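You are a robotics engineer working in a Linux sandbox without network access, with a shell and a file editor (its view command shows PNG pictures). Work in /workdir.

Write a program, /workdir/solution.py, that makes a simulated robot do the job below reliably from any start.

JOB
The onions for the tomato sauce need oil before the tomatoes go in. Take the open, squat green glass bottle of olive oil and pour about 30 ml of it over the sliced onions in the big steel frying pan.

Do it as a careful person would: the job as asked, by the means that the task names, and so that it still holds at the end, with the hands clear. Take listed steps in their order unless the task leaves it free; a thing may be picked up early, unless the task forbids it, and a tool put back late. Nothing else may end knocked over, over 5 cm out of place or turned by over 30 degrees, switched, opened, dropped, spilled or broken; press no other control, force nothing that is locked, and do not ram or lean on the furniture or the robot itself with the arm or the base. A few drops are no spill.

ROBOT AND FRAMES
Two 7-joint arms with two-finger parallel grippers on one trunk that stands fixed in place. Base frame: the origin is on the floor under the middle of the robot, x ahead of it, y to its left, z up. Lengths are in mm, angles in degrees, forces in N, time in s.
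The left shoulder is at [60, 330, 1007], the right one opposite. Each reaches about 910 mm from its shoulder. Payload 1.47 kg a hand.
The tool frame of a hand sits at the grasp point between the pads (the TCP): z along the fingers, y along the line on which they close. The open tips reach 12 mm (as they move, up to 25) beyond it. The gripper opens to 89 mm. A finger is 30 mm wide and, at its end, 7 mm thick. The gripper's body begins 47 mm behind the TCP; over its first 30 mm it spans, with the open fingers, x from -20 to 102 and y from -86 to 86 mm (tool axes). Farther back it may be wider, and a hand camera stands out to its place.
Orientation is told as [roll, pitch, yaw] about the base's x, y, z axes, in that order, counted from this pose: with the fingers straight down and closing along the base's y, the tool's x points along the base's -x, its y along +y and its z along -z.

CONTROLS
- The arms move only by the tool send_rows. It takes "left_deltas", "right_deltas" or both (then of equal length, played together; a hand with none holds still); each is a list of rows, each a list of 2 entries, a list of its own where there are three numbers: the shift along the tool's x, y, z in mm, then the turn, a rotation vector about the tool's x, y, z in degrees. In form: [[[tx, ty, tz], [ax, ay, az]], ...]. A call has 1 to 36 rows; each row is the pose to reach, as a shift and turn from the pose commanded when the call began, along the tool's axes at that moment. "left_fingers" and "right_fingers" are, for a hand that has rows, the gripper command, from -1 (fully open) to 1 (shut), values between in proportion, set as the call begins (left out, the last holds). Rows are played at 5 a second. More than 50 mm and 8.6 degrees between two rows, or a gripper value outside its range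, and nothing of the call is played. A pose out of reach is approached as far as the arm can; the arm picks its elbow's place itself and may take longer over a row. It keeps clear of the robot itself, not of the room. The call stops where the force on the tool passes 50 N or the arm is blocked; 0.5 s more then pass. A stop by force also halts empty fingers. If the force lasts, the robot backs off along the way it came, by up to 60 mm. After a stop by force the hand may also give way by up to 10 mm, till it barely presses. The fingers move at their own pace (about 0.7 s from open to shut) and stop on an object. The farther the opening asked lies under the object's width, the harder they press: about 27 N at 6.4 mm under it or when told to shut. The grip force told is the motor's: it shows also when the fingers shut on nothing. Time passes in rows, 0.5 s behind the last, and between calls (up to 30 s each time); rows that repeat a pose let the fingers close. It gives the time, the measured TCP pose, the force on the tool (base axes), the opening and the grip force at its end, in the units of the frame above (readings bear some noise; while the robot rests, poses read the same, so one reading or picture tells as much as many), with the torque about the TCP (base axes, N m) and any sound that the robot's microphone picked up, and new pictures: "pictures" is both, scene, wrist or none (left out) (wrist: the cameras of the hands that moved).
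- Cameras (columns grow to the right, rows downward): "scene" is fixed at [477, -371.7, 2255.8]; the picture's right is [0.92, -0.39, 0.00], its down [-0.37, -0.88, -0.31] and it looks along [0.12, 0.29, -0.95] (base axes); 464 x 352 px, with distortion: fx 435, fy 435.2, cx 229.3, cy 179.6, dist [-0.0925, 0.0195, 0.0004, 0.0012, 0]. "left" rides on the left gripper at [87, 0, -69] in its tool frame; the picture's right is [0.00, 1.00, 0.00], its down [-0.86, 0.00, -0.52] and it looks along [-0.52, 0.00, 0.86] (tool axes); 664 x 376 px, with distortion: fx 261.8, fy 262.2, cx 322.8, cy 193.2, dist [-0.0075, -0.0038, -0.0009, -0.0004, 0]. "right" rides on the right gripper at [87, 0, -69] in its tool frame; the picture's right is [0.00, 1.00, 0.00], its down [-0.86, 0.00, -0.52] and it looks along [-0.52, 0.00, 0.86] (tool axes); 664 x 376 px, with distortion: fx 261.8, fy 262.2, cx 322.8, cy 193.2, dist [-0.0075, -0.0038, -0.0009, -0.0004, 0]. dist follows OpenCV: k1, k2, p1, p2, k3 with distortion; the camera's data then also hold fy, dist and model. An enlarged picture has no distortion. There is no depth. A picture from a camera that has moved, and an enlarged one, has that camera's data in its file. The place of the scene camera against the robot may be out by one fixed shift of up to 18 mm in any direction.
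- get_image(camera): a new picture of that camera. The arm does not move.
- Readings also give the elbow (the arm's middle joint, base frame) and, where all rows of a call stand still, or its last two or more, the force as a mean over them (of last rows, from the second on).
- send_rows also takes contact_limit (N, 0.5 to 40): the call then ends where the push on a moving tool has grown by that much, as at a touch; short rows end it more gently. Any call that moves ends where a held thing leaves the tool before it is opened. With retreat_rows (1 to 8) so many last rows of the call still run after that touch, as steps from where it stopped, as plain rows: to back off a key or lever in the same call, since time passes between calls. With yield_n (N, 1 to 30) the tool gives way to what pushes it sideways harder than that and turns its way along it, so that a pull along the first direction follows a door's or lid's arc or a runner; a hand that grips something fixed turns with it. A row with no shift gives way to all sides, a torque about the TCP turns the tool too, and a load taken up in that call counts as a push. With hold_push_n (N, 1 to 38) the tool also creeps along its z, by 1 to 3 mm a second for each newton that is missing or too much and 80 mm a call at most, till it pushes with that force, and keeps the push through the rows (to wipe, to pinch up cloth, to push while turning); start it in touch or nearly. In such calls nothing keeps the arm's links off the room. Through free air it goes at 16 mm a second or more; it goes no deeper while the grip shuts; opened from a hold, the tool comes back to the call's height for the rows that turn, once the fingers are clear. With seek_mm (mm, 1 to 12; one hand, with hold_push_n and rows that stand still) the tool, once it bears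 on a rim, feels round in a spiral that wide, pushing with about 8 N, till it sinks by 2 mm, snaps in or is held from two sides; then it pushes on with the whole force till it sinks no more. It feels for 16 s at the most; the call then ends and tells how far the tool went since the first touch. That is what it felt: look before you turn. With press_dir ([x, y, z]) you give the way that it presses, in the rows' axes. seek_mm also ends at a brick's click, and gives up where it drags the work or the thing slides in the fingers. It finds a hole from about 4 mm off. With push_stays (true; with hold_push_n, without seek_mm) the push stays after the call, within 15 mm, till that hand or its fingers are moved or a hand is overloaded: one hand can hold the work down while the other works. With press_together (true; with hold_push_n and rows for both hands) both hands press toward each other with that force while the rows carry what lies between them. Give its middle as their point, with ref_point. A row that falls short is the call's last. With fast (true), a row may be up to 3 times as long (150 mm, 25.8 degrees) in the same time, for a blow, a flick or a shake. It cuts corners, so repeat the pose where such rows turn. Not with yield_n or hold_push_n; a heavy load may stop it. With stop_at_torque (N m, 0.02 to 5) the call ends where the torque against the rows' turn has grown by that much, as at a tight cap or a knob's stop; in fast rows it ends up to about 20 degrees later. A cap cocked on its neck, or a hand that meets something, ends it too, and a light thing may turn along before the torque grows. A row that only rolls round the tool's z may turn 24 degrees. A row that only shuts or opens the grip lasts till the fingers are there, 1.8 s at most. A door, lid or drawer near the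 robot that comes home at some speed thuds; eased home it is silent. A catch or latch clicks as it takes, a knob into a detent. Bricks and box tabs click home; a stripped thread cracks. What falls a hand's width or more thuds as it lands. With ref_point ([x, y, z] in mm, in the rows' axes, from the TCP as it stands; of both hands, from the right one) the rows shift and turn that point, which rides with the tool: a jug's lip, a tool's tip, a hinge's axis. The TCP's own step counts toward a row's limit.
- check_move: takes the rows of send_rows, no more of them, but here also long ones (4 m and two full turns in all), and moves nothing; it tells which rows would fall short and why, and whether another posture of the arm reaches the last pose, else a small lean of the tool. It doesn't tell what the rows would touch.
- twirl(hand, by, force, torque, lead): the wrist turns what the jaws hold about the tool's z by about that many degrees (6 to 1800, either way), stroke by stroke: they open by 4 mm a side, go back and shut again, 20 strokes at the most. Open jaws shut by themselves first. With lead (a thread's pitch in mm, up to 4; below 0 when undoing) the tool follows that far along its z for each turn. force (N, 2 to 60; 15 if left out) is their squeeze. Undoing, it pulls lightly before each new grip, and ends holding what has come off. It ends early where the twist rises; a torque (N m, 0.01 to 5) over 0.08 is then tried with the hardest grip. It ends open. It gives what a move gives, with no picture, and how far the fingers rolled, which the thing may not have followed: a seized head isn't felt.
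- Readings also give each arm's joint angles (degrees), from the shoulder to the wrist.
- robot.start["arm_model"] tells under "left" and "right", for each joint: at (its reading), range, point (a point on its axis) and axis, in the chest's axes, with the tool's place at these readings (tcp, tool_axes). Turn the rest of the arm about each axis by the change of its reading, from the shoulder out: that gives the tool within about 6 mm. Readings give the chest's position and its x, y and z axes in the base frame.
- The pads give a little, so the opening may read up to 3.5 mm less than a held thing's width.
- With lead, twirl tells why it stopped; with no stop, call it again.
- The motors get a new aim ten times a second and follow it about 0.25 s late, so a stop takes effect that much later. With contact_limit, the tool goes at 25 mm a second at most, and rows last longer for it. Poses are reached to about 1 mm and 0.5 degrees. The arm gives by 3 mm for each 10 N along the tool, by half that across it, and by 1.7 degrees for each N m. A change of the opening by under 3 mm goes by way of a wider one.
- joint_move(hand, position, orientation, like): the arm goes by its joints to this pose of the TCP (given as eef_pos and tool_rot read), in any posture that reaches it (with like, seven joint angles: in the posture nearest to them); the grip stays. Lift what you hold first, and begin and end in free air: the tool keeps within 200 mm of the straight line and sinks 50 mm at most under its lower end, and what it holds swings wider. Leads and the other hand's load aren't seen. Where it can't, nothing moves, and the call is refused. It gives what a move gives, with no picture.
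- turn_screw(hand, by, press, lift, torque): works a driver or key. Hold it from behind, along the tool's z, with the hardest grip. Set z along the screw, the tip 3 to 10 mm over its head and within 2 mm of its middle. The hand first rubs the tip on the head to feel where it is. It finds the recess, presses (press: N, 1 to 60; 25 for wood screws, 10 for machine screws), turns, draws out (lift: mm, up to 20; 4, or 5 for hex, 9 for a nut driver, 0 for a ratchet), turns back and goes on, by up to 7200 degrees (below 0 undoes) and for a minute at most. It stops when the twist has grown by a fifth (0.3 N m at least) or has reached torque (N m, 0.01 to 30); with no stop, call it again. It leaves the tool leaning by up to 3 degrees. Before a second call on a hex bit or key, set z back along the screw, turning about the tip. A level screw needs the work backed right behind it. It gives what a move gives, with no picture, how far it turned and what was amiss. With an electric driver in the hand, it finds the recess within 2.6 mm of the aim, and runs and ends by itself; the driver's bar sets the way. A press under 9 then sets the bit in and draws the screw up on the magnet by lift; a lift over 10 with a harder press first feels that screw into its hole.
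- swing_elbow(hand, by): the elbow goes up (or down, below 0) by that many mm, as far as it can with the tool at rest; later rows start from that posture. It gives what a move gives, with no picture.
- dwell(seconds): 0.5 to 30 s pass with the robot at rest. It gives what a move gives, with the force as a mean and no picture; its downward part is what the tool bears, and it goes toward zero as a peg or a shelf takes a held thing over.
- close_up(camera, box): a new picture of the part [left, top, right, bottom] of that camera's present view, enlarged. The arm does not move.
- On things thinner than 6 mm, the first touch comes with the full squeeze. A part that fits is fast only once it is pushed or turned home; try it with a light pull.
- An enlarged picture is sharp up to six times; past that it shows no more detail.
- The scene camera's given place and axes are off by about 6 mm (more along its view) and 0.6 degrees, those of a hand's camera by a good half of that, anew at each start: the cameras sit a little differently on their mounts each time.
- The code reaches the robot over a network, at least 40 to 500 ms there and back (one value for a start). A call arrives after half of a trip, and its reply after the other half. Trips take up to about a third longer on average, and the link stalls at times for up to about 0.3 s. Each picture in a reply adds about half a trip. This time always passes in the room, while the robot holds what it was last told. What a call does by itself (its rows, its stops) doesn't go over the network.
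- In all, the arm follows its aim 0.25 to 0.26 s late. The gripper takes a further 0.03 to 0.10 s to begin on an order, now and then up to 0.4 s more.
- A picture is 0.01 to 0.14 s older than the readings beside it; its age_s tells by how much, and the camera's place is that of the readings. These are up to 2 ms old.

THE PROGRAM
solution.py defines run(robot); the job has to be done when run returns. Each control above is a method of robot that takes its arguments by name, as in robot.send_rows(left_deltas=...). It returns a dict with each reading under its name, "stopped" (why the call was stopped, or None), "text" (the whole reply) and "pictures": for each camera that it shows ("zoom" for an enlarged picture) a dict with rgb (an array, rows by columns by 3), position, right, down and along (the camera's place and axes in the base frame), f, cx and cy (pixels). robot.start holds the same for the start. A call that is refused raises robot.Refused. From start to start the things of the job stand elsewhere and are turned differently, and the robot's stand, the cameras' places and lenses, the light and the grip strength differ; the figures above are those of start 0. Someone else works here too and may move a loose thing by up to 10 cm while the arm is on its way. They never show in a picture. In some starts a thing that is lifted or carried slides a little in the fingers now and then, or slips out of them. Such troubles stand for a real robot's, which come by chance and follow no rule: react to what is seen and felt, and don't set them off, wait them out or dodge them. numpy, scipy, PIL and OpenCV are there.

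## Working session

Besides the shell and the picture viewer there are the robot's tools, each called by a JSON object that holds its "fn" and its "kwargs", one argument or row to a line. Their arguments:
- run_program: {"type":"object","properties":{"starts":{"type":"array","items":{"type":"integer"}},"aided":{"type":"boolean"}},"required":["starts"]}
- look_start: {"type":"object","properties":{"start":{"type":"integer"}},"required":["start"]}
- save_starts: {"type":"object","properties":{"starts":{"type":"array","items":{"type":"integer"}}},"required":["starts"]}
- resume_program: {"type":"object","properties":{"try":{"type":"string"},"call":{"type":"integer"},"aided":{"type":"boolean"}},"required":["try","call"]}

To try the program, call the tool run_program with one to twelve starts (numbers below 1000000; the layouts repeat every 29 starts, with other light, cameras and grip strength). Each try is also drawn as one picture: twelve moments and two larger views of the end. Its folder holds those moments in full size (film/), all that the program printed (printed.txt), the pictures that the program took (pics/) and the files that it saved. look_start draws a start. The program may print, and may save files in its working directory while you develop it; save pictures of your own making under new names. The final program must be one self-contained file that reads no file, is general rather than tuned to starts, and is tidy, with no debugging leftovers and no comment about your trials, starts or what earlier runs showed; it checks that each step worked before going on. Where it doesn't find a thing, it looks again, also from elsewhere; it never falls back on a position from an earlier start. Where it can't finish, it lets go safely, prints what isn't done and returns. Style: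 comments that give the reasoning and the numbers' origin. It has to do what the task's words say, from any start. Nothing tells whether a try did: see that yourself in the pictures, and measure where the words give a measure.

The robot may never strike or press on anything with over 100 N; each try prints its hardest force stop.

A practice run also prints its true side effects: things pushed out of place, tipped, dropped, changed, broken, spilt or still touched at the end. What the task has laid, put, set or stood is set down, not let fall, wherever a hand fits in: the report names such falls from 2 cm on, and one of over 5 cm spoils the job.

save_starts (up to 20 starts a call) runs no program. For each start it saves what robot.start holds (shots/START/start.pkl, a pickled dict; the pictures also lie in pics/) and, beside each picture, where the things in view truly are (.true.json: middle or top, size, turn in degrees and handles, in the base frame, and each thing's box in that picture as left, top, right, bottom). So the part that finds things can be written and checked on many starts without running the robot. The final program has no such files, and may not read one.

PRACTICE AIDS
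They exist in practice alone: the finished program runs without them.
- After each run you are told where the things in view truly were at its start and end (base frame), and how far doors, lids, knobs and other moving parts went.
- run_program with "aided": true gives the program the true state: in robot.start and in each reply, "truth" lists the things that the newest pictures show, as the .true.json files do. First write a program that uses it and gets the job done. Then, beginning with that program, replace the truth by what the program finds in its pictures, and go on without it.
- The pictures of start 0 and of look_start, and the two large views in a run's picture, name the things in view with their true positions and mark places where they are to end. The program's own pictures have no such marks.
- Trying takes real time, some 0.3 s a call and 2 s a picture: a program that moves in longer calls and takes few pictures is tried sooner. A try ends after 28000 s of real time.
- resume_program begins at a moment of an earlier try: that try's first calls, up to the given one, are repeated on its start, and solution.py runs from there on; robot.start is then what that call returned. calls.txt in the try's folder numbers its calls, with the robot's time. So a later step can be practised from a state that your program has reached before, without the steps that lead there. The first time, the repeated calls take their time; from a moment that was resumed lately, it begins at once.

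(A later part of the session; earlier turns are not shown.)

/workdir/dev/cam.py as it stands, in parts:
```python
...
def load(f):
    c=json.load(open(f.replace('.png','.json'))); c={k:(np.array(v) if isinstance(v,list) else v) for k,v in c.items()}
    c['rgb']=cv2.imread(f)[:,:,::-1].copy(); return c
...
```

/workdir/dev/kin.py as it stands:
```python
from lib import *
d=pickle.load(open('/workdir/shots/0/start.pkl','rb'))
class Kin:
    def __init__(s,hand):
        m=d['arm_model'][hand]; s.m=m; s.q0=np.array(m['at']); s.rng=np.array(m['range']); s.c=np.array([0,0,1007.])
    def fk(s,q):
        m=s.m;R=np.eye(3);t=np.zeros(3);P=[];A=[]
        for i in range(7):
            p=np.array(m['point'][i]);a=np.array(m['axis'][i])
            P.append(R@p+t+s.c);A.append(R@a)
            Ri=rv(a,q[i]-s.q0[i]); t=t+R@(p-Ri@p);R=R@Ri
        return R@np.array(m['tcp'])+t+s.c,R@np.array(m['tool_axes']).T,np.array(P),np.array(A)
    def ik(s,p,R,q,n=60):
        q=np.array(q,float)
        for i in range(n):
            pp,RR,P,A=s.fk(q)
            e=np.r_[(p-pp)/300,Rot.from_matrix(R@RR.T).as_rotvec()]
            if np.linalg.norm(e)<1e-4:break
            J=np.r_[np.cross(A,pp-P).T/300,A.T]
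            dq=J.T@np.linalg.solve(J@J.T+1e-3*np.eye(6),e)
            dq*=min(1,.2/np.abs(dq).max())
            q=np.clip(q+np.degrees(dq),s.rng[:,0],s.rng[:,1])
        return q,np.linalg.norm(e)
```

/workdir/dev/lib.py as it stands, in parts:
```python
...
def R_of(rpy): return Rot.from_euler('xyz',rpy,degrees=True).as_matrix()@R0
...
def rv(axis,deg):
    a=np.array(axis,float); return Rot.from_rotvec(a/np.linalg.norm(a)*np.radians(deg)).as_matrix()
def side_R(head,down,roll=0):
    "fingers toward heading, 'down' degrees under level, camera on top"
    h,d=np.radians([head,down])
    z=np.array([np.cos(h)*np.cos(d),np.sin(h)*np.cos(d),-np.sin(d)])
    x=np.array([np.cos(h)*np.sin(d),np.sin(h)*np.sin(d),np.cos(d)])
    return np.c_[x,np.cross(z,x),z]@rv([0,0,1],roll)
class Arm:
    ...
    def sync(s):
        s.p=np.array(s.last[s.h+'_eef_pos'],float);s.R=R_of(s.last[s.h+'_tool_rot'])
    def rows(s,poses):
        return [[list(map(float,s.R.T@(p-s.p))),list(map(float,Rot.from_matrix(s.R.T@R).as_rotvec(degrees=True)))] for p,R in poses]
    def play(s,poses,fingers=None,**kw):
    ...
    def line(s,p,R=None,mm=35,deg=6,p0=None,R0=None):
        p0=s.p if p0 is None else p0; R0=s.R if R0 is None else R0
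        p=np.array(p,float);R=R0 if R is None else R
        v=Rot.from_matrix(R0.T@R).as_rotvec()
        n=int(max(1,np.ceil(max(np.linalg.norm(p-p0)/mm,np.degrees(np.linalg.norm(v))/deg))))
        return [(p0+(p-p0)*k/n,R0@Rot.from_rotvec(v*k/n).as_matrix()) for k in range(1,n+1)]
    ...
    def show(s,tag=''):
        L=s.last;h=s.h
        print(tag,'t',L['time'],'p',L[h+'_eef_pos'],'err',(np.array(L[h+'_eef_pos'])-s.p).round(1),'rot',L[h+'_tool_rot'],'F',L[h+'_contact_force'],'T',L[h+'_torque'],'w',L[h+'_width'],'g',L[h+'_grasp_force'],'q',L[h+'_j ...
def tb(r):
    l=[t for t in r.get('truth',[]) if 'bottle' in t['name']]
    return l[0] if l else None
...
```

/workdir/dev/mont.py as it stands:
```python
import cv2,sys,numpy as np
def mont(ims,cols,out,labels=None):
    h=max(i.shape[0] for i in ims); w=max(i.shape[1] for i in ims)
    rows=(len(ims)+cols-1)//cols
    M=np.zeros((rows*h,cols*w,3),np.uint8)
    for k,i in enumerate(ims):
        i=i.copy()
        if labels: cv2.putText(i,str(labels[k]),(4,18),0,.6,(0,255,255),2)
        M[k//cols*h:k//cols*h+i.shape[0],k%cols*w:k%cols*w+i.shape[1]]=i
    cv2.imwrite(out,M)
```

```bash
cd /workdir/dev; ls ../runs/008_start1/pics/*.png | xargs -n1 basename | tail -10| tr '\n' ' '; python3 - <<'E'
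from mont import *
import glob
f=sorted(glob.glob('../runs/008_start1/pics/*.png'))
f=[f[i] for i in (-9,-8,-7,-6,-2,-1)]
mont([cv2.imread(i) for i in f],3,'m.png',[i.split('/')[-1] for i in f])
E
```

```text
052_right.png 055_right.png 058_right.png 061_right.png 063_scene.png 064_right.png 065_right.png 065_scene.png 066_right.png 066_scene.png 
```

View /workdir/dev/m.png

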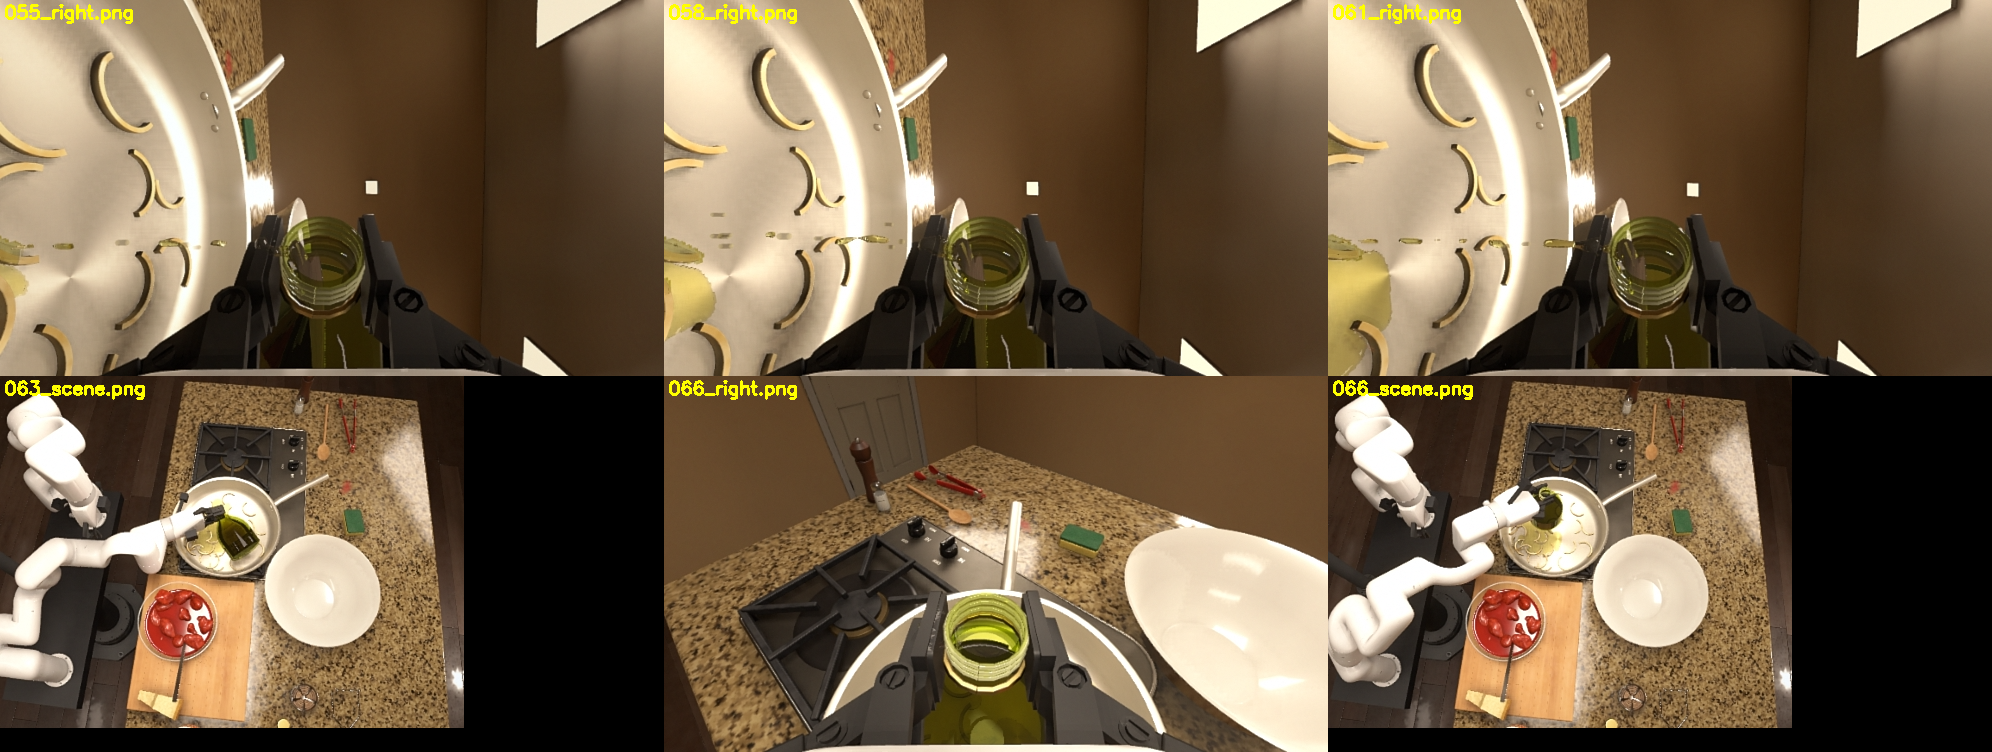

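```bash
cd /workdir/dev; cat > k2.py <<'E'
from kin import *
np.set_printoptions(suppress=True,linewidth=200)
kl=Kin('left');kr=Kin('right')
def hands(neck,head,tilt,D,pr=20):
    B=rv([0,0,1],head)@rv([1,0,0],tilt)
    Rr=side_R(0,pr);Rl=side_R(-D,0)
    return (neck+B@(-6*Rr[:,2]),B@Rr),(neck+B@(np.array([0,0,-170])-12*Rl[:,2]),B@Rl)
def ikn(k,p,R,q):
    q=np.array(q,float)
    for i in range(6):
        q[2]*=.8;q,e=k.ik(p,R,q)
    return q,e
if __name__=='__main__':
  for D in (35,50):
    for s in (1,-1):
        ql=[40,60,0,40,140*s,30,-140*s];qr=[0,0,0,110,0,-10,0]
        print('D',D,s)
        for neck,h,t in [([690,-240,1310],8,0),([670,-100,1310],20,0),([650,40,1310],32,0),([630,150,1300],40,0),([635,160,1270],40,20),([640,160,1230],40,40),([640,160,1180],40,60),([640,160,1130],40,85)]:
            r,l=hands(np.array(neck,float),h,t,D)
            qr,er=ikn(kr,*r,qr);ql,el=ikn(kl,*l,ql)
            print(neck,t,'R',qr.round(),round(er,3),'L',ql.round(),round(el,3),kl.fk(ql)[2][[3,5]].round().tolist())
E
python3 k2.py
```

```text
D 35 1
[690, -240, 1310] 0 R [  6.  -6.   2. 105.   0.  11.  -0.] 0.0 L [ 59.  69. -22.  24. 109. -23. -89.] 0.0 [[227.0, 91.0, 1069.0], [425.0, -190.0, 1138.0]]
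[670, -100, 1310] 0 R [ 15.  -3.   5. 102.  -2.  11.   2.] 0.0 L [  51.  118.    1.   -3.  123.  -95. -175.] 2.723 [[205.0, 146.0, 823.0], [421.0, -121.0, 749.0]]
[650, 40, 1310] 0 R [26.  6.  7. 91. -3. 13.  2.] 0.0 L [  45.  118.    1.   -3.  116.  -95. -175.] 2.568 [[224.0, 163.0, 823.0], [466.0, -81.0, 749.0]]
[630, 150, 1300] 0 R [35. 16.  6. 80. -5. 14.  4.] 0.0 L [  42.  118.    1.   -3.  111.  -95. -175.] 2.463 [[234.0, 174.0, 823.0], [492.0, -53.0, 749.0]]
[635, 160, 1270] 20 R [31. 18. 12. 82. 19. 10. -2.] 0.0 L [  46.  118.    3.   -3.  106.  -95. -175.] 2.125 [[220.0, 159.0, 823.0], [461.0, -85.0, 749.0]]
[640, 160, 1230] 40 R [ 23.  21.  24.  84.  55.   6. -23.] 0.0 L [  56.  118.    7.   -3.  103.  -95. -175.] 1.905 [[187.0, 133.0, 823.0], [389.0, -144.0, 748.0]]
[640, 160, 1180] 60 R [ 23.  22.  22.  84. 101.  12. -50.] 0.0 L [  70.  118.   10.   -3.   99.  -95. -175.] 1.895 [[132.0, 107.0, 824.0], [265.0, -209.0, 748.0]]
[640, 160, 1130] 85 R [ 27.  23.  12.  90. 129.  29. -53.] 0.0 L [ 175.  118.   91.   -3.  175.  -95. -151.] 4.068 [[-203.0, 360.0, 870.0], [-491.0, 239.0, 710.0]]
D 35 -1
[690, -240, 1310] 0 R [  6.  -6.   2. 105.   0.  11.  -0.] 0.0 L [  43.   42.    0.   62. -128.   21.  130.] 0.0 [[230.0, 170.0, 1192.0], [486.0, -71.0, 1189.0]]
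[670, -100, 1310] 0 R [ 15.  -3.   5. 102.  -2.  11.   2.] 0.0 L [  42.   19.   -3.   96. -132.   34.  138.] 0.0 [[168.0, 235.0, 1268.0], [433.0, 16.0, 1196.0]]
[650, 40, 1310] 0 R [26.  6.  7. 91. -3. 13.  2.] 0.0 L [  37.    3.   -4.  117. -129.   42.  138.] 0.0 [[115.0, 292.0, 1297.0], [394.0, 105.0, 1196.0]]
[630, 150, 1300] 0 R [35. 16.  6. 80. -5. 14.  4.] 0.0 L [  31.   -8.   -4.  130. -131.   44.  140.] 0.0 [[73.0, 327.0, 1304.0], [368.0, 176.0, 1188.0]]
[635, 160, 1270] 20 R [31. 18. 12. 82. 19. 10. -2.] 0.0 L [  23.  -17.   -4.  135. -121.   30.  112.] 0.0 [[29.0, 347.0, 1303.0], [348.0, 235.0, 1208.0]]
[640, 160, 1230] 40 R [ 23.  21.  24.  84.  55.   6. -23.] 0.0 L [ 16. -23.  -2. 140. -96.  24.  72.] 0.0 [[-4.0, 350.0, 1297.0], [327.0, 268.0, 1215.0]]
[640, 160, 1180] 60 R [ 23.  22.  22.  84. 101.  12. -50.] 0.0 L [ 17. -27.  -2. 141. -73.  33.  34.] 0.0 [[-24.0, 357.0, 1291.0], [308.0, 264.0, 1222.0]]
[640, 160, 1130] 85 R [ 27.  23.  12.  90. 129.  29. -53.] 0.0 L [ 22. -25.   1. 133. -59.  54.   4.] 0.0 [[-9.0, 357.0, 1295.0], [314.0, 224.0, 1261.0]]
D 50 1
[690, -240, 1310] 0 R [  6.  -6.   2. 105.   0.  11.  -0.] 0.0 L [  48.   44.   -9.   53.  175.    7. -169.] 0.0 [[228.0, 156.0, 1180.0], [488.0, -78.0, 1214.0]]
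[670, -100, 1310] 0 R [ 15.  -3.   5. 102.  -2.  11.   2.] 0.0 L [  91.   38.  -68.   93.  175.   20. -141.] 0.0 [[104.0, 134.0, 1227.0], [422.0, -12.0, 1199.0]]
[650, 40, 1310] 0 R [26.  6.  7. 91. -3. 13.  2.] 0.0 L [ 110.   42.  -93.  113.  175.   22. -134.] 0.0 [[43.0, 131.0, 1227.0], [387.0, 68.0, 1192.0]]
[630, 150, 1300] 0 R [35. 16.  6. 80. -5. 14.  4.] 0.0 L [ 118.   42. -106.  127.  175.   26. -136.] 0.0 [[19.0, 144.0, 1236.0], [366.0, 143.0, 1185.0]]
[635, 160, 1270] 20 R [31. 18. 12. 82. 19. 10. -2.] 0.0 L [ 133.   31. -119.  129.  147.   10. -134.] 0.0 [[6.0, 204.0, 1271.0], [351.0, 174.0, 1216.0]]
[640, 160, 1230] 40 R [ 23.  21.  24.  84.  55.   6. -23.] 0.0 L [ 167.   15. -150.  120.  149.  -17. -164.] 0.0 [[33.0, 297.0, 1302.0], [369.0, 199.0, 1275.0]]
[640, 160, 1180] 60 R [ 23.  22.  22.  84. 101.  12. -50.] 0.0 L [ 175.    9. -156.  111.  148.  -38. -175.] 0.102 [[66.0, 309.0, 1304.0], [399.0, 199.0, 1304.0]]
[640, 160, 1130] 85 R [ 27.  23.  12.  90. 129.  29. -53.] 0.0 L [ 138.  -35.  -82.   97.  105.  -91. -170.] 0.0 [[216.0, 401.0, 1251.0], [433.0, 132.0, 1311.0]]
D 50 -1
[690, -240, 1310] 0 R [  6.  -6.   2. 105.   0.  11.  -0.] 0.0 L [  37.   44.    8.   53. -175.    7.  169.] 0.0 [[248.0, 178.0, 1181.0], [507.0, -56.0, 1215.0]]
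[670, -100, 1310] 0 R [ 15.  -3.   5. 102.  -2.  11.   2.] 0.0 L [  37.   18.   -1.   94. -165.   23.  166.] 0.0 [[173.0, 247.0, 1270.0], [455.0, 45.0, 1214.0]]
[650, 40, 1310] 0 R [26.  6.  7. 91. -3. 13.  2.] 0.0 L [  32.    1.   -4.  116. -159.   29.  161.] 0.0 [[111.0, 303.0, 1299.0], [411.0, 143.0, 1212.0]]
[630, 150, 1300] 0 R [35. 16.  6. 80. -5. 14.  4.] 0.0 L [  24.  -10.   -5.  129. -161.   31.  163.] 0.0 [[64.0, 333.0, 1305.0], [379.0, 217.0, 1202.0]]
[635, 160, 1270] 20 R [31. 18. 12. 82. 19. 10. -2.] 0.0 L [  14.  -15.   -2.  128. -155.    8.  142.] 0.0 [[34.0, 339.0, 1303.0], [373.0, 269.0, 1245.0]]
[640, 160, 1230] 40 R [ 23.  21.  24.  84.  55.   6. -23.] 0.0 L [ -39.  -21.   36.  123. -136.  -18.  116.] 0.0 [[28.0, 264.0, 1295.0], [377.0, 296.0, 1281.0]]
[640, 160, 1180] 60 R [ 23.  22.  22.  84. 101.  12. -50.] 0.0 L [ -67.  -28.   59.  110. -150.  -37.  124.] 0.0 [[58.0, 207.0, 1278.0], [402.0, 260.0, 1323.0]]
[640, 160, 1130] 85 R [ 27.  23.  12.  90. 129.  29. -53.] 0.0 L [ -96.  -43.   72.   91. -149.  -63.  114.] 0.0 [[128.0, 150.0, 1234.0], [450.0, 210.0, 1360.0]]
```

```bash
cd /workdir; cat >> dev/lib.py <<'E'
def play2(a,l,pa,pl,**kw):
    pics=kw.pop('pictures',None)
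    for i in range(0,len(pa),36):
        k={'pictures':pics} if pics and i+36>=len(pa) else {}
        r=a.r.send_rows(right_deltas=a.rows(pa[i:i+36]),left_deltas=l.rows(pl[i:i+36]),**k,**kw)
        a.last=l.last=r
        if r['stopped']:
            print('STOP',r['stopped']);a.sync();l.sync();return r
        a.p,a.R=pa[i:i+36][-1];l.p,l.R=pl[i:i+36][-1]
    return r
def st2(a,l,tag=''):
    t=tb(a.last);L=a.last
    s=f"{tag} t{L['time']} w{L['right_width']} Fr{L['right_contact_force']} Fl{L['left_contact_force']} Tr{np.linalg.norm(L['right_torque']):.2f} e{np.linalg.norm(L['right_eef_pos']-a.p):.1f} {np.linalg.norm(L['left_eef_pos']-l.p):.1f}"
    if t:
        R=R_of(L['right_tool_rot']);s+=f" tilt{t['tilt']} {(side_R(0,20)@R.T@(np.array(t['centre'])-L['right_eef_pos'])).round(1)}"
    print(s)
class Pair:
    def __init__(s,a,l,neck,head):
        s.a,s.l=a,l;s.s=np.r_[neck,head,0.]
    def B(s,x):return rv([0,0,1],x[3])@rv([1,0,0],x[4])
    def go(s,neck,head,tilt,mm=15,deg=2,**kw):
        x1=np.r_[neck,head,tilt].astype(float);d=x1-s.s
        n=int(max(1,np.ceil(max(np.linalg.norm(d[:3])/mm,np.abs(d[3:]).max()/deg))))
        B0=s.B(s.s);P=[[],[]]
        for k in list(range(1,n+1))+[n]:
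            u=k/n;x=s.s+d*(3*u*u-2*u**3);M=s.B(x)@B0.T
            for j,h in enumerate((s.a,s.l)):P[j].append((x[:3]+M@(h.p-s.s[:3]),M@h.R))
        r=play2(s.a,s.l,*P,**kw);s.s=x1
        if r['stopped']: st2(s.a,s.l);raise StopIteration
def weigh2(a,s=10):
    r=a.r.dwell(seconds=s);F=np.array(r['right_mean force'])+r['left_mean force'];print('   t',r['time'],'sum',F.round(2),'left',r['left_mean force']);return F
E
cat > dev/e1.py <<'E'
def run(robot):
    try: run2(robot)
    except StopIteration: pass
def run2(robot):
    a=Arm(robot,'right');l=Arm(robot,'left')
    b=np.array(tb(robot.start)['centre']);c=b+[-78,430,-1065]
    a.go(a.p,a.R@rv([0,0,1],-robot.start['right_joint angles'][6]),deg=8)
    a.go([480,-380,1330],side_R(0,30))
    l.go(l.p,l.R@rv([0,0,1],robot.start['left_joint angles'][6]),deg=8);l.show()
    l.go([450,200,1300],side_R(25,35));l.show()
    l.go([560,130,1220],side_R(0,0),fingers=-.2);l.show()
    R=side_R(5,20)
    g=b+[0,0,72]
    a.go(g-R[:,2]*90+[0,0,30],R,pictures='wrist')
    b=np.array(tb(a.last)['centre']);g=b+[0,0,71]
    a.go(g-R[:,2]*50,mm=15)
    a.play(a.line(g-R[:,2]*6,mm=8)+[(g-R[:,2]*6,R)]*2)
    a.play([(a.p,a.R)]*6,fingers=1,pictures='wrist');st2(a,l,'grip')
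    Rl=side_R(-30,0);under=np.r_[b[:2],1140]-12*Rl[:,2]
    l.go(under-Rl[:,2]*90+[0,0,0],Rl,mm=20);l.show()
    a.go(a.p+[0,0,15],mm=3)
    a.go(a.p+[0,0,167],mm=15,pictures='both');st2(a,l,'up')
    l.play(l.line(under,mm=12)+[(under,Rl)]*2,pictures='both');l.show()
    l.go(l.p+[0,0,20],mm=1,contact_limit=15,pictures='scene');a.last=l.last;st2(a,l,'touch');l.show()
    w0=weigh2(a,10)[2]
    P=Pair(a,l,g+[0,0,182],5)
    P.go(c+[0,0,1305],40,0,pictures='both');st2(a,l,'pan');a.show();l.show()
    for ang,z in ((20,1280),(40,1245),(60,1195),(75,1160)):
        P.go(c+[0,0,z],40,ang,pictures='both');st2(a,l,ang)
    a.show();l.show()
    weigh2(a,30)
    for ang,z in ((60,1195),(40,1245),(0,1305)):
        P.go(c+[0,0,z],40,ang,pictures='scene');st2(a,l,ang)
    P.go(g+[0,0,182],5,0,pictures='scene');st2(a,l,'back')
E
cat dev/lib.py dev/e1.py > solution.py
```

```text
(no output)
```

{"fn": "run_program", "kwargs": {
  "starts": [2],
  "aided": true
}}

```text
start 2: the program ran to its end; ended at 120 s after 25 calls; force stops 0; side effects: none; picture: runs/009_start2/film.png
truly, at the start (base frame, mm): olive oil bottle middle [668.0, -268.0, 1065.0], turned 175.0 degrees; frying pan middle [710.0, 261.0, 1033.0], turned 32.0 degrees; peeled tomato middle [449.0, -74.0, 1051.0]; onion slice middle [474.0, 185.0, 1002.0], turned -130.0 degrees; onion slice middle [491.0, 136.0, 997.0], turned -128.0 degrees; tuna can middle [564.0, -506.0, 1103.0], turned 152.0 degrees; onion slice middle [504.0, 131.0, 999.0], turned 179.0 degrees; onion slice middle [479.0, 226.0, 997.0], turned -158.0 degrees; onion slice middle [496.0, 195.0, 993.0], turned 61.0 degrees; onion slice middle [517.0, 126.0, 993.0], turned 134.0 degrees; peeled tomato middle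 [501.0, -66.0, 1038.0]; peeled tomato middle [447.0, -97.0, 1024.0]; parmesan chunk middle [467.0, -395.0, 1013.0], turned 166.0 degrees; onion slice middle [550.0, 99.0, 993.0], turned 128.0 degrees; onion slice middle [553.0, 121.0, 997.0], turned -85.0 degrees; peeled tomato middle [424.0, -146.0, 1025.0]
truly, at the end (base frame, mm): olive oil bottle middle [664.0, -270.0, 1256.0], turned 177.0 degrees; frying pan middle [710.0, 261.0, 1033.0], turned 32.0 degrees; peeled tomato middle [583.0, -158.0, 1039.0]; butcher block board middle [548.0, -202.0, 960.0], turned 90.0 degrees; peeled tomato middle [519.0, -126.0, 1030.0]; glass bowl middle [499.0, -149.0, 1029.0], turned 89.0 degrees; peeled tomato middle [544.0, -82.0, 1034.0]; tuna can middle [564.0, -506.0, 1103.0], turned 152.0 degrees; parmesan chunk middle [467.0, -395.0, 1013.0], turned 166.0 degrees; peeled tomato middle [501.0, -66.0, 1039.0]; whole tomato can middle [567.0, -508.0, 1011.0], turned 152.0 degrees; tuna chunk middle [899.0, -333.0, 957.0], turned 162.0 degrees; bottle cap middle [860.0, -430.0, 948.0], turned 90.0 degrees; tuna chunk middle [907.0, -357.0, 957.0], turned -126.0 degrees; tuna chunk middle [920.0, -318.0, 957.0], turned 90.0 degrees; opened tuna can middle [920.0, -340.0, 960.0], turned 110.0 degrees
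, -30.4, -31.0, 106.7]
up t35.2 w35.6 Fr[-0.1, 0.1, -8.9] Fl[0.6, -0.4, 0.4] Tr0.04 e1.4 1.6 tilt0 [  7.1  -0.5 -73.9]
 t 38.6 p [657.8, -262.5, 1140.1] err [ 0.2 -0.5  0.1] rot [69.8, 89.8, -140.1] F [0.7, -0.4, 0.6] T [-0.01, 0.0, -0.02] w 52.6 g 0.0 q [-101.2, -69.3, 94.7, 66.1, -34.3, -17.6, 104.3]
STOP stopped in row 20 (left hand): the force on the tool changed by as much as was asked; the commanded pose now lies on the row's line, as far along as the tool got
touch t43.8 w35.6 Fr[1.2, 0.1, -2.1] Fl[-0.3, -0.5, -5.8] Tr0.05 e9.4 0.0 tilt0 [  6.3  -1.  -73.4]
 t 43.8 p [657.1, -263.1, 1155.8] err [0. 0. 0.] rot [-156.9, 89.6, -6.8] F [-0.3, -0.5, -5.8] T [-0.01, -0.1, -0.03] w 52.6 g 0.0 q [-101.9, -66.9, 96.7, 64.8, -35.9, -16.5, 102.7]
   t 54.4 sum [ 0.01 -0.08 -8.4 ] left [-0.68, -0.69, -2.39]
pan t61.2 w35.2 Fr[1.3, -0.9, 0.8] Fl[-1.3, 1.0, -10.5] Tr0.07 e11.9 1.9 tilt0 [  4.3  -0.1 -76.9]
 t 61.2 p [587.0, 157.9, 1318.9] err [ 1.3 -0.5 11.8] rot [0.2, 70.6, -139.9] F [1.3, -0.9, 0.8] T [0.02, 0.0, -0.07] w 35.2 g 27.6 q [15.3, 14.0, 31.4, 81.8, -29.0, 16.9, 23.0]
 t 61.2 p [579.0, 160.9, 1141.4] err [ 0.7  1.1 -1.4] rot [144.2, 89.9, -30.8] F [-1.3, 1.0, -10.5] T [-0.14, -0.19, 0.09] w 53.2 g 0.8 q [-73.7, -78.8, 64.7, 143.4, -34.2, -36.3, 99.1]
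20 t64.1 w34.6 Fr[2.9, -2.9, 1.1] Fl[-2.6, 2.6, -9.8] Tr0.13 e12.3 2.8 tilt19 [  4.1  -1.4 -77.1]
40 t67.1 w34.6 Fr[4.6, -3.3, 0.6] Fl[-4.1, 3.3, -9.1] Tr0.11 e12.5 2.7 tilt39 [  3.8  -0.8 -77.2]
60 t70.0 w34.6 Fr[5.6, -4.3, -3.3] Fl[-5.6, 5.2, -5.4] Tr0.27 e12.0 4.6 tilt59 [  4.4  -0.8 -77. ]
75 t72.5 w35.2 Fr[4.2, -6.0, -5.5] Fl[-5.5, 5.0, -3.9] Tr0.25 e14.4 5.0 tilt72 [  1.7  -2.8 -74.1]
 t 72.5 p [592.2, 153.0, 1173.4] err [ 5.2 -3.9 12.9] rot [-85.5, 14.8, 149.8] F [4.2, -6.0, -5.5] T [-0.21, -0.14, -0.01] w 35.2 g 27.7 q [-18.7, 46.0, 80.5, 107.2, 6.3, -23.3, 24.2]
 t 72.5 p [479.8, 280.2, 1127.0] err [-0.5  3.7  3.3] rot [-54.9, 15.6, 129.7] F [-5.5, 5.0, -3.9] T [-0.25, -0.14, 0.05] w 52.0 g 0.1 q [-80.2, -66.3, 47.4, 119.3, -125.9, -54.2, 99.5]
   t 103.2 sum [ 0.    0.03 -8.46] left [-4.43, 4.89, -3.58]
60 t105.6 w35.2 Fr[3.0, -4.7, -2.9] Fl[-3.7, 3.1, -5.9] Tr0.10 e11.3 4.4 tilt58 [  2.4  -2.3 -74.2]
40 t108.5 w35.2 Fr[2.9, -3.2, -0.5] Fl[-3.8, 3.7, -8.5] Tr0.17 e10.5 3.1 tilt38 [  2.6  -1.2 -74. ]
0 t113.3 w35.2 Fr[0.7, -1.9, -2.6] Fl[-1.3, 1.1, -5.4] Tr0.03 e10.8 1.5 tilt2 [  1.7  -0.7 -73.8]
back t120.3 w35.2 Fr[1.3, -0.1, -1.2] Fl[-2.5, 0.2, -7.6] Tr0.09 e9.7 0.8 tilt2 [  2.   -1.1 -73.6]
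```

```bash
cd /workdir/dev; head -5 ../runs/009_start2/printed.txt; python3 - <<'E'
from mont import *
import glob
f=sorted(glob.glob('../runs/009_start2/pics/*scene.png'))
g=sorted(glob.glob('../runs/009_start2/pics/*left.png'))
f=[f[i] for i in (1,3,4,8)]+[g[1],g[-1]]
mont([cv2.imread(i) for i in f],3,'m.png',[i.split('/')[-1] for i in f])
from k2 import *
for q in ([-101.9, -66.9, 96.7, 64.8, -35.9, -16.5, 102.7],[-73.7, -78.8, 64.7, 143.4, -34.2, -36.3, 99.1],[-80.2, -66.3, 47.4, 119.3, -125.9, -54.2, 99.5]):print(kl.fk(q)[2][[3,5]].round().tolist())
print(kr.fk([-18.7, 46.0, 80.5, 107.2, 6.3, -23.3, 24.2])[2][[3,5]].round().tolist())
E
```

```text
 t 11.6 p [299.2, 112.9, 1286.7] err [-0.5 -0.4 -0.4] rot [0.0, 0.0, 138.2] F [0.5, 0.2, 0.3] T [-0.03, -0.04, -0.03] w 89.0 g 0.0 q [22.6, -14.3, 14.0, 75.6, 3.9, 118.2, -3.8]
 t 15.1 p [449.1, 200.0, 1299.6] err [-0.9  0.  -0.4] rot [0.1, 55.0, -154.9] F [0.3, 0.8, 0.2] T [-0.01, -0.03, 0.01] w 89.0 g 0.0 q [-2.6, -36.5, 26.6, 113.0, -26.4, 63.4, 53.8]
 t 18.1 p [559.6, 130.1, 1220.3] err [-0.4  0.1  0.3] rot [-158.0, 89.9, 22.1] F [-0.6, 0.5, -0.7] T [-0.03, 0.01, 0.01] w 52.6 g 0.0 q [-67.2, -67.6, 54.0, 135.5, -50.9, -32.8, 101.5]
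grip t25.7 w35.6 Fr[0.6, -2.2, 2.6] Fl[-0.4, 0.2, 0.2] Tr0.09 e0.8 0.6 tilt0 [  6.3  -0.7 -73. ]
 t 29.9 p [580.5, -214.8, 1141.3] err [0.8 2.2 1.3] rot [83.4, 89.7, -126.4] F [-1.4, 2.9, 0.0] T [-0.04, 0.02, -0.01] w 55.1 g 0.1 q [-81.0, -75.1, 79.5, 96.6, -30.4, -31.0, 106.7]
[[167.0, 75.0, 1116.0], [480.0, -75.0, 1171.0]]
[[26.0, 45.0, 1086.0], [327.0, 214.0, 1153.0]]
[[55.0, 73.0, 1157.0], [330.0, 211.0, 1326.0]]
[[282.0, -350.0, 1204.0], [412.0, -30.0, 1144.0]]
```

View /workdir/dev/m.png

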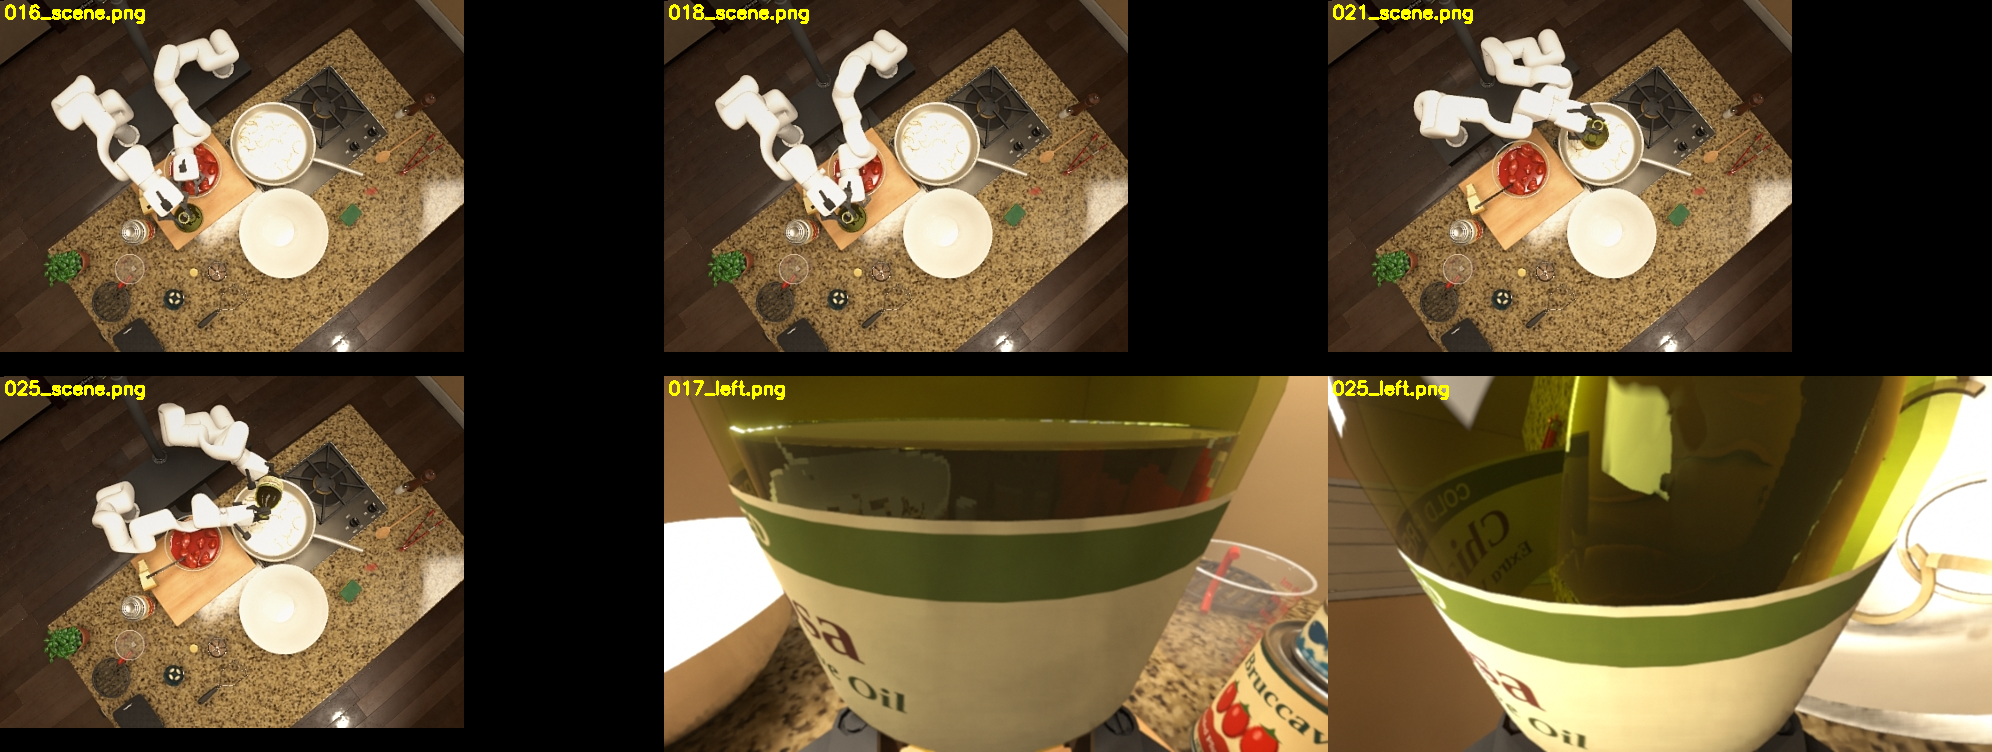

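```bash
cd /workdir/dev; ls -ld --time-style=full-iso ../runs/* ../runs/009_start2/pics/0{00,16,25}_scene.png| cut -c25-; cat > k3.py <<'E'
from k2 import *
class Sim(Arm):
    def __init__(s,k,q): s.k=k;s.q=np.array(q,float);s.p,s.R=k.fk(s.q)[:2];s.log=[]
    def play(s,poses,**kw):
        s.e=0
        for p,R in poses:
            s.q,e=s.k.ik(p,R,s.q);s.e=max(s.e,e);s.p,s.R=p,R;s.log.append(s.q)
    def show(s,t=''):print(t,s.q.round(),round(s.e,3),s.k.fk(s.q)[2][[3,5]].round().tolist())
if __name__=='__main__':
    S=pickle.load(open('../shots/2/start.pkl','rb'))
    l=Sim(kl,S['left_joint angles'])
    l.go(l.p,l.R@rv([0,0,1],S['left_joint angles'][6]),deg=8);l.show()
    l.go([450,200,1300],side_R(25,35));l.show()
    l.go([560,130,1220],side_R(0,0));l.show()
    l.go([580,-215,1141],side_R(-30,0));l.show()
    l.go([658,-262,1141],side_R(-30,0));l.show()
E
python3 k3.py
```

```text
   4096 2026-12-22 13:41:18.929283651 +0000 ../runs/003_start30
   4096 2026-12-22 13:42:21.329280848 +0000 ../runs/004_start30
   4096 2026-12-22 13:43:43.725277148 +0000 ../runs/005_start30
   4096 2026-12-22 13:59:10.557235525 +0000 ../runs/006_start30
   4096 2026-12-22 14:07:51.813212116 +0000 ../runs/007_start30
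   4096 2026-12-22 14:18:02.125184707 +0000 ../runs/008_start0
   4096 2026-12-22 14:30:32.837150994 +0000 ../runs/008_start1
   4096 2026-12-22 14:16:15.625189490 +0000 ../runs/008_start2
   4096 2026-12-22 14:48:11.877103434 +0000 ../runs/009_start2
 278961 1970-01-01 00:00:00.000000000 +0000 ../runs/009_start2/pics/000_scene.png
 279328 1970-01-01 00:00:00.000000000 +0000 ../runs/009_start2/pics/016_scene.png
 277165 1970-01-01 00:00:00.000000000 +0000 ../runs/009_start2/pics/025_scene.png
 [ 23. -14.  13.  75.   4. 118.  -4.] 0.0 [[35.0, 328.0, 1304.0], [240.0, 160.0, 1534.0]]
 [ -2. -36.  26. 113. -27.  64.  54.] 0.0 [[-74.0, 303.0, 1272.0], [218.0, 160.0, 1405.0]]
 [-68. -68.  54. 135. -51. -33. 102.] 0.0 [[-0.0, 74.0, 1146.0], [313.0, 204.0, 1236.0]]
 [-81. -76.  78.  96. -31. -32. 108.] 0.0 [[68.0, 44.0, 1088.0], [402.0, -29.0, 1165.0]]
 [-102.  -70.   93.   65.  -37.  -18.  108.] 0.0 [[167.0, 70.0, 1106.0], [480.0, -76.0, 1165.0]]
```

```bash
cd /workdir/dev; cat > k4.py <<'E'
from k3 import *
def swing(s):
    for i in range(300):
        pp,RR,P,A=s.k.fk(s.q);J=np.r_[np.cross(A,pp-P).T/300,A.T];n=np.linalg.svd(J)[2][-1]
        dz=s.k.fk(s.q+n)[2][3,2]-P[3,2]
        if abs(dz)<.03:break
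        s.q,e=s.k.ik(s.p,s.R,s.q+n*np.sign(dz))
def pair(a,l,x0,x1,D=35):
    x0=np.array(x0,float);x1=np.array(x1,float)
    H=[hands((x0+(x1-x0)*u)[:3],*(x0+(x1-x0)*u)[3:],D) for u in np.linspace(0,1,20)]
    a.play([h[0] for h in H]);l.play([h[1] for h in H]);print(x1);a.show('   R');l.show('   L')
for st_,b in ((2,[668,-268]),(1,[718,-268])):
    S=pickle.load(open(f'../shots/{st_}/start.pkl','rb'))
    l=Sim(kl,S['left_joint angles']);a=Sim(kr,S['right_joint angles'])
    l.go(l.p,l.R@rv([0,0,1],S['left_joint angles'][6]),deg=8);l.show()
    l.go([480,330,1300],side_R(50,30));l.show()
    l.go([560,330,1260],side_R(45,0));l.show();swing(l);l.show('sw')
    l.go([580,130,1220],side_R(0,0));l.show();swing(l);l.show('sw')
    a.go(a.p,a.R@rv([0,0,1],-S['right_joint angles'][6]),deg=8)
    a.go([480,-380,1330],side_R(0,30));a.go([*b,1135],side_R(5,20));a.show()
    r,ll=hands(np.r_[b,1318.],5,0,35);a.go(*r);l.go(*ll);l.show()
    c=np.array(b)+[-78,430]
    X=[[*b,1318,5,0],[*c,1305,40,0],[*c,1245,40,40],[*c,1140,40,85]]
    for i in range(3):pair(a,l,X[i],X[i+1])
E
python3 k4.py
```

```text
 [ 23. -14.  13.  75.   4. 118.  -4.] 0.0 [[35.0, 328.0, 1304.0], [240.0, 160.0, 1534.0]]
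 [-11. -30.  25. 111. -42.  70.  69.] 0.0 [[-41.0, 287.0, 1284.0], [280.0, 201.0, 1400.0]]
 [-27. -27.  38. 126. -84.  51. 107.] 0.0 [[-14.0, 257.0, 1286.0], [334.0, 207.0, 1282.0]]
sw [ 19. -20.   4. 126. -95.  68. 107.] 0.0 [[11.0, 343.0, 1300.0], [334.0, 207.0, 1282.0]]
 [  26.  -18.    0.  127. -122.   32.  127.] 0.0 [[22.0, 349.0, 1302.0], [333.0, 191.0, 1265.0]]
sw [  26.  -18.    0.  127. -122.   32.  127.] 0.0 [[22.0, 349.0, 1302.0], [333.0, 191.0, 1265.0]]
 [ -4.  -3.  11. 132.   5. -19.  -4.] 0.0 [[97.0, -323.0, 1302.0], [411.0, -285.0, 1148.0]]
 [  38.   43.   12.   61. -130.   23.  124.] 0.0 [[238.0, 175.0, 1188.0], [476.0, -84.0, 1190.0]]
[ 590.  162. 1305.   40.    0.]
   R [ 12.  14.  35.  83. -32.  16.  25.] 0.0 [[165.0, -277.0, 1280.0], [411.0, -31.0, 1327.0]]
   L [  27.  -16.    0.  137. -129.   44.  138.] 0.0 [[33.0, 344.0, 1303.0], [328.0, 190.0, 1192.0]]
[ 590.  162. 1245.   40.   40.]
   R [-9. 20. 59. 97. -3. -2. 27.] 0.0 [[192.0, -305.0, 1273.0], [417.0, -37.0, 1240.0]]
   L [ 18. -35.  -2. 148. -87.  27.  62.] 0.0 [[-60.0, 370.0, 1277.0], [272.0, 271.0, 1218.0]]
[ 590.  162. 1140.   40.   85.]
   R [-18.  54.  80. 110.  -3. -29.  35.] 0.0 [[305.0, -355.0, 1174.0], [412.0, -29.0, 1099.0]]
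   L [ 27. -34.   0. 139. -57.  60.   3.] 0.0 [[-49.0, 384.0, 1278.0], [263.0, 225.0, 1270.0]]
 [ 24. -14.  15.  81.   4. 113.  -3.] 0.0 [[36.0, 326.0, 1304.0], [250.0, 136.0, 1507.0]]
 [-12. -30.  25. 111. -42.  70.  69.] 0.0 [[-41.0, 287.0, 1284.0], [280.0, 201.0, 1400.0]]
 [-27. -28.  38. 126. -84.  51. 107.] 0.0 [[-14.0, 257.0, 1286.0], [334.0, 207.0, 1282.0]]
sw [ 19. -20.   4. 126. -95.  68. 107.] 0.0 [[11.0, 343.0, 1300.0], [334.0, 207.0, 1282.0]]
 [  27.  -18.   -0.  127. -122.   32.  127.] 0.0 [[22.0, 349.0, 1302.0], [333.0, 191.0, 1265.0]]
sw [  27.  -18.   -0.  127. -122.   32.  127.] 0.0 [[22.0, 349.0, 1302.0], [333.0, 191.0, 1265.0]]
 [ 11.   6.  -6. 121.   0. -17.   0.] 0.0 [[142.0, -319.0, 1293.0], [461.0, -291.0, 1148.0]]
 [  37.   57.   12.   39. -118.   15.  109.] 0.0 [[272.0, 157.0, 1125.0], [530.0, -76.0, 1172.0]]
[ 640.  162. 1305.   40.    0.]
   R [38. 20.  3. 73. -4. 17.  3.] 0.0 [[177.0, -236.0, 1264.0], [441.0, -10.0, 1320.0]]
   L [  28.   -7.   -4.  128. -133.   42.  141.] 0.0 [[75.0, 326.0, 1304.0], [378.0, 188.0, 1194.0]]
[ 640.  162. 1245.   40.   40.]
   R [15. 22. 34. 84. 37.  5. -9.] 0.0 [[198.0, -263.0, 1262.0], [439.0, -8.0, 1265.0]]
   L [ 19. -24.  -5. 139. -93.  25.  67.] 0.0 [[-8.0, 358.0, 1295.0], [325.0, 271.0, 1224.0]]
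[ 640.  162. 1140.   40.   85.]
   R [-13.  74. 102.  93.  44. -26. -34.] 0.0 [[343.0, -343.0, 1098.0], [457.0, -23.0, 1185.0]]
   L [ 26. -25.  -3. 132. -60.  56.   4.] 0.0 [[-7.0, 366.0, 1295.0], [314.0, 225.0, 1270.0]]
```

```bash
cd /workdir; cat > dev/e2.py <<'E'
def run(robot):
    a=Arm(robot,'right');l=Arm(robot,'left');S=robot.start
    n=8
    play2(a,l,[(a.p,a.R@rv([0,0,1],-S['right_joint angles'][6]*k/n)) for k in range(1,n+1)],[(l.p,l.R@rv([0,0,1],S['left_joint angles'][6]*k/n)) for k in range(1,n+1)])
    def look(y,az):return np.array([60+400*np.cos(np.radians(az)),y+400*np.sin(np.radians(az)),1340]),side_R(az,28)
    def both(A,L,**kw):
        A=a.line(*A,mm=45,deg=8);L=l.line(*L,mm=45,deg=8);m=max(len(A),len(L))+2
        return play2(a,l,A+A[-1:]*(m-len(A)),L+L[-1:]*(m-len(L)),**kw)
    D={}
    r=both(look(-330,5),look(330,-15),pictures='wrist');D['look']=r
    b=np.array(tb(r)['centre']);R=side_R(5,20)
    r=both((b+[-140,-12,130],R),look(330,10),pictures='wrist');D['near']=r
    b=np.array(tb(r)['centre'])
    r=both((b+[-25,-2,130],R),([480,330,1300],side_R(50,30)),pictures='wrist');D['top']=r
    pickle.dump(D,open('data.pkl','wb'))
    print([tb(D[k])['centre'] for k in D])
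E
cat dev/lib.py dev/e2.py > solution.py
```

```text
(no output)
```

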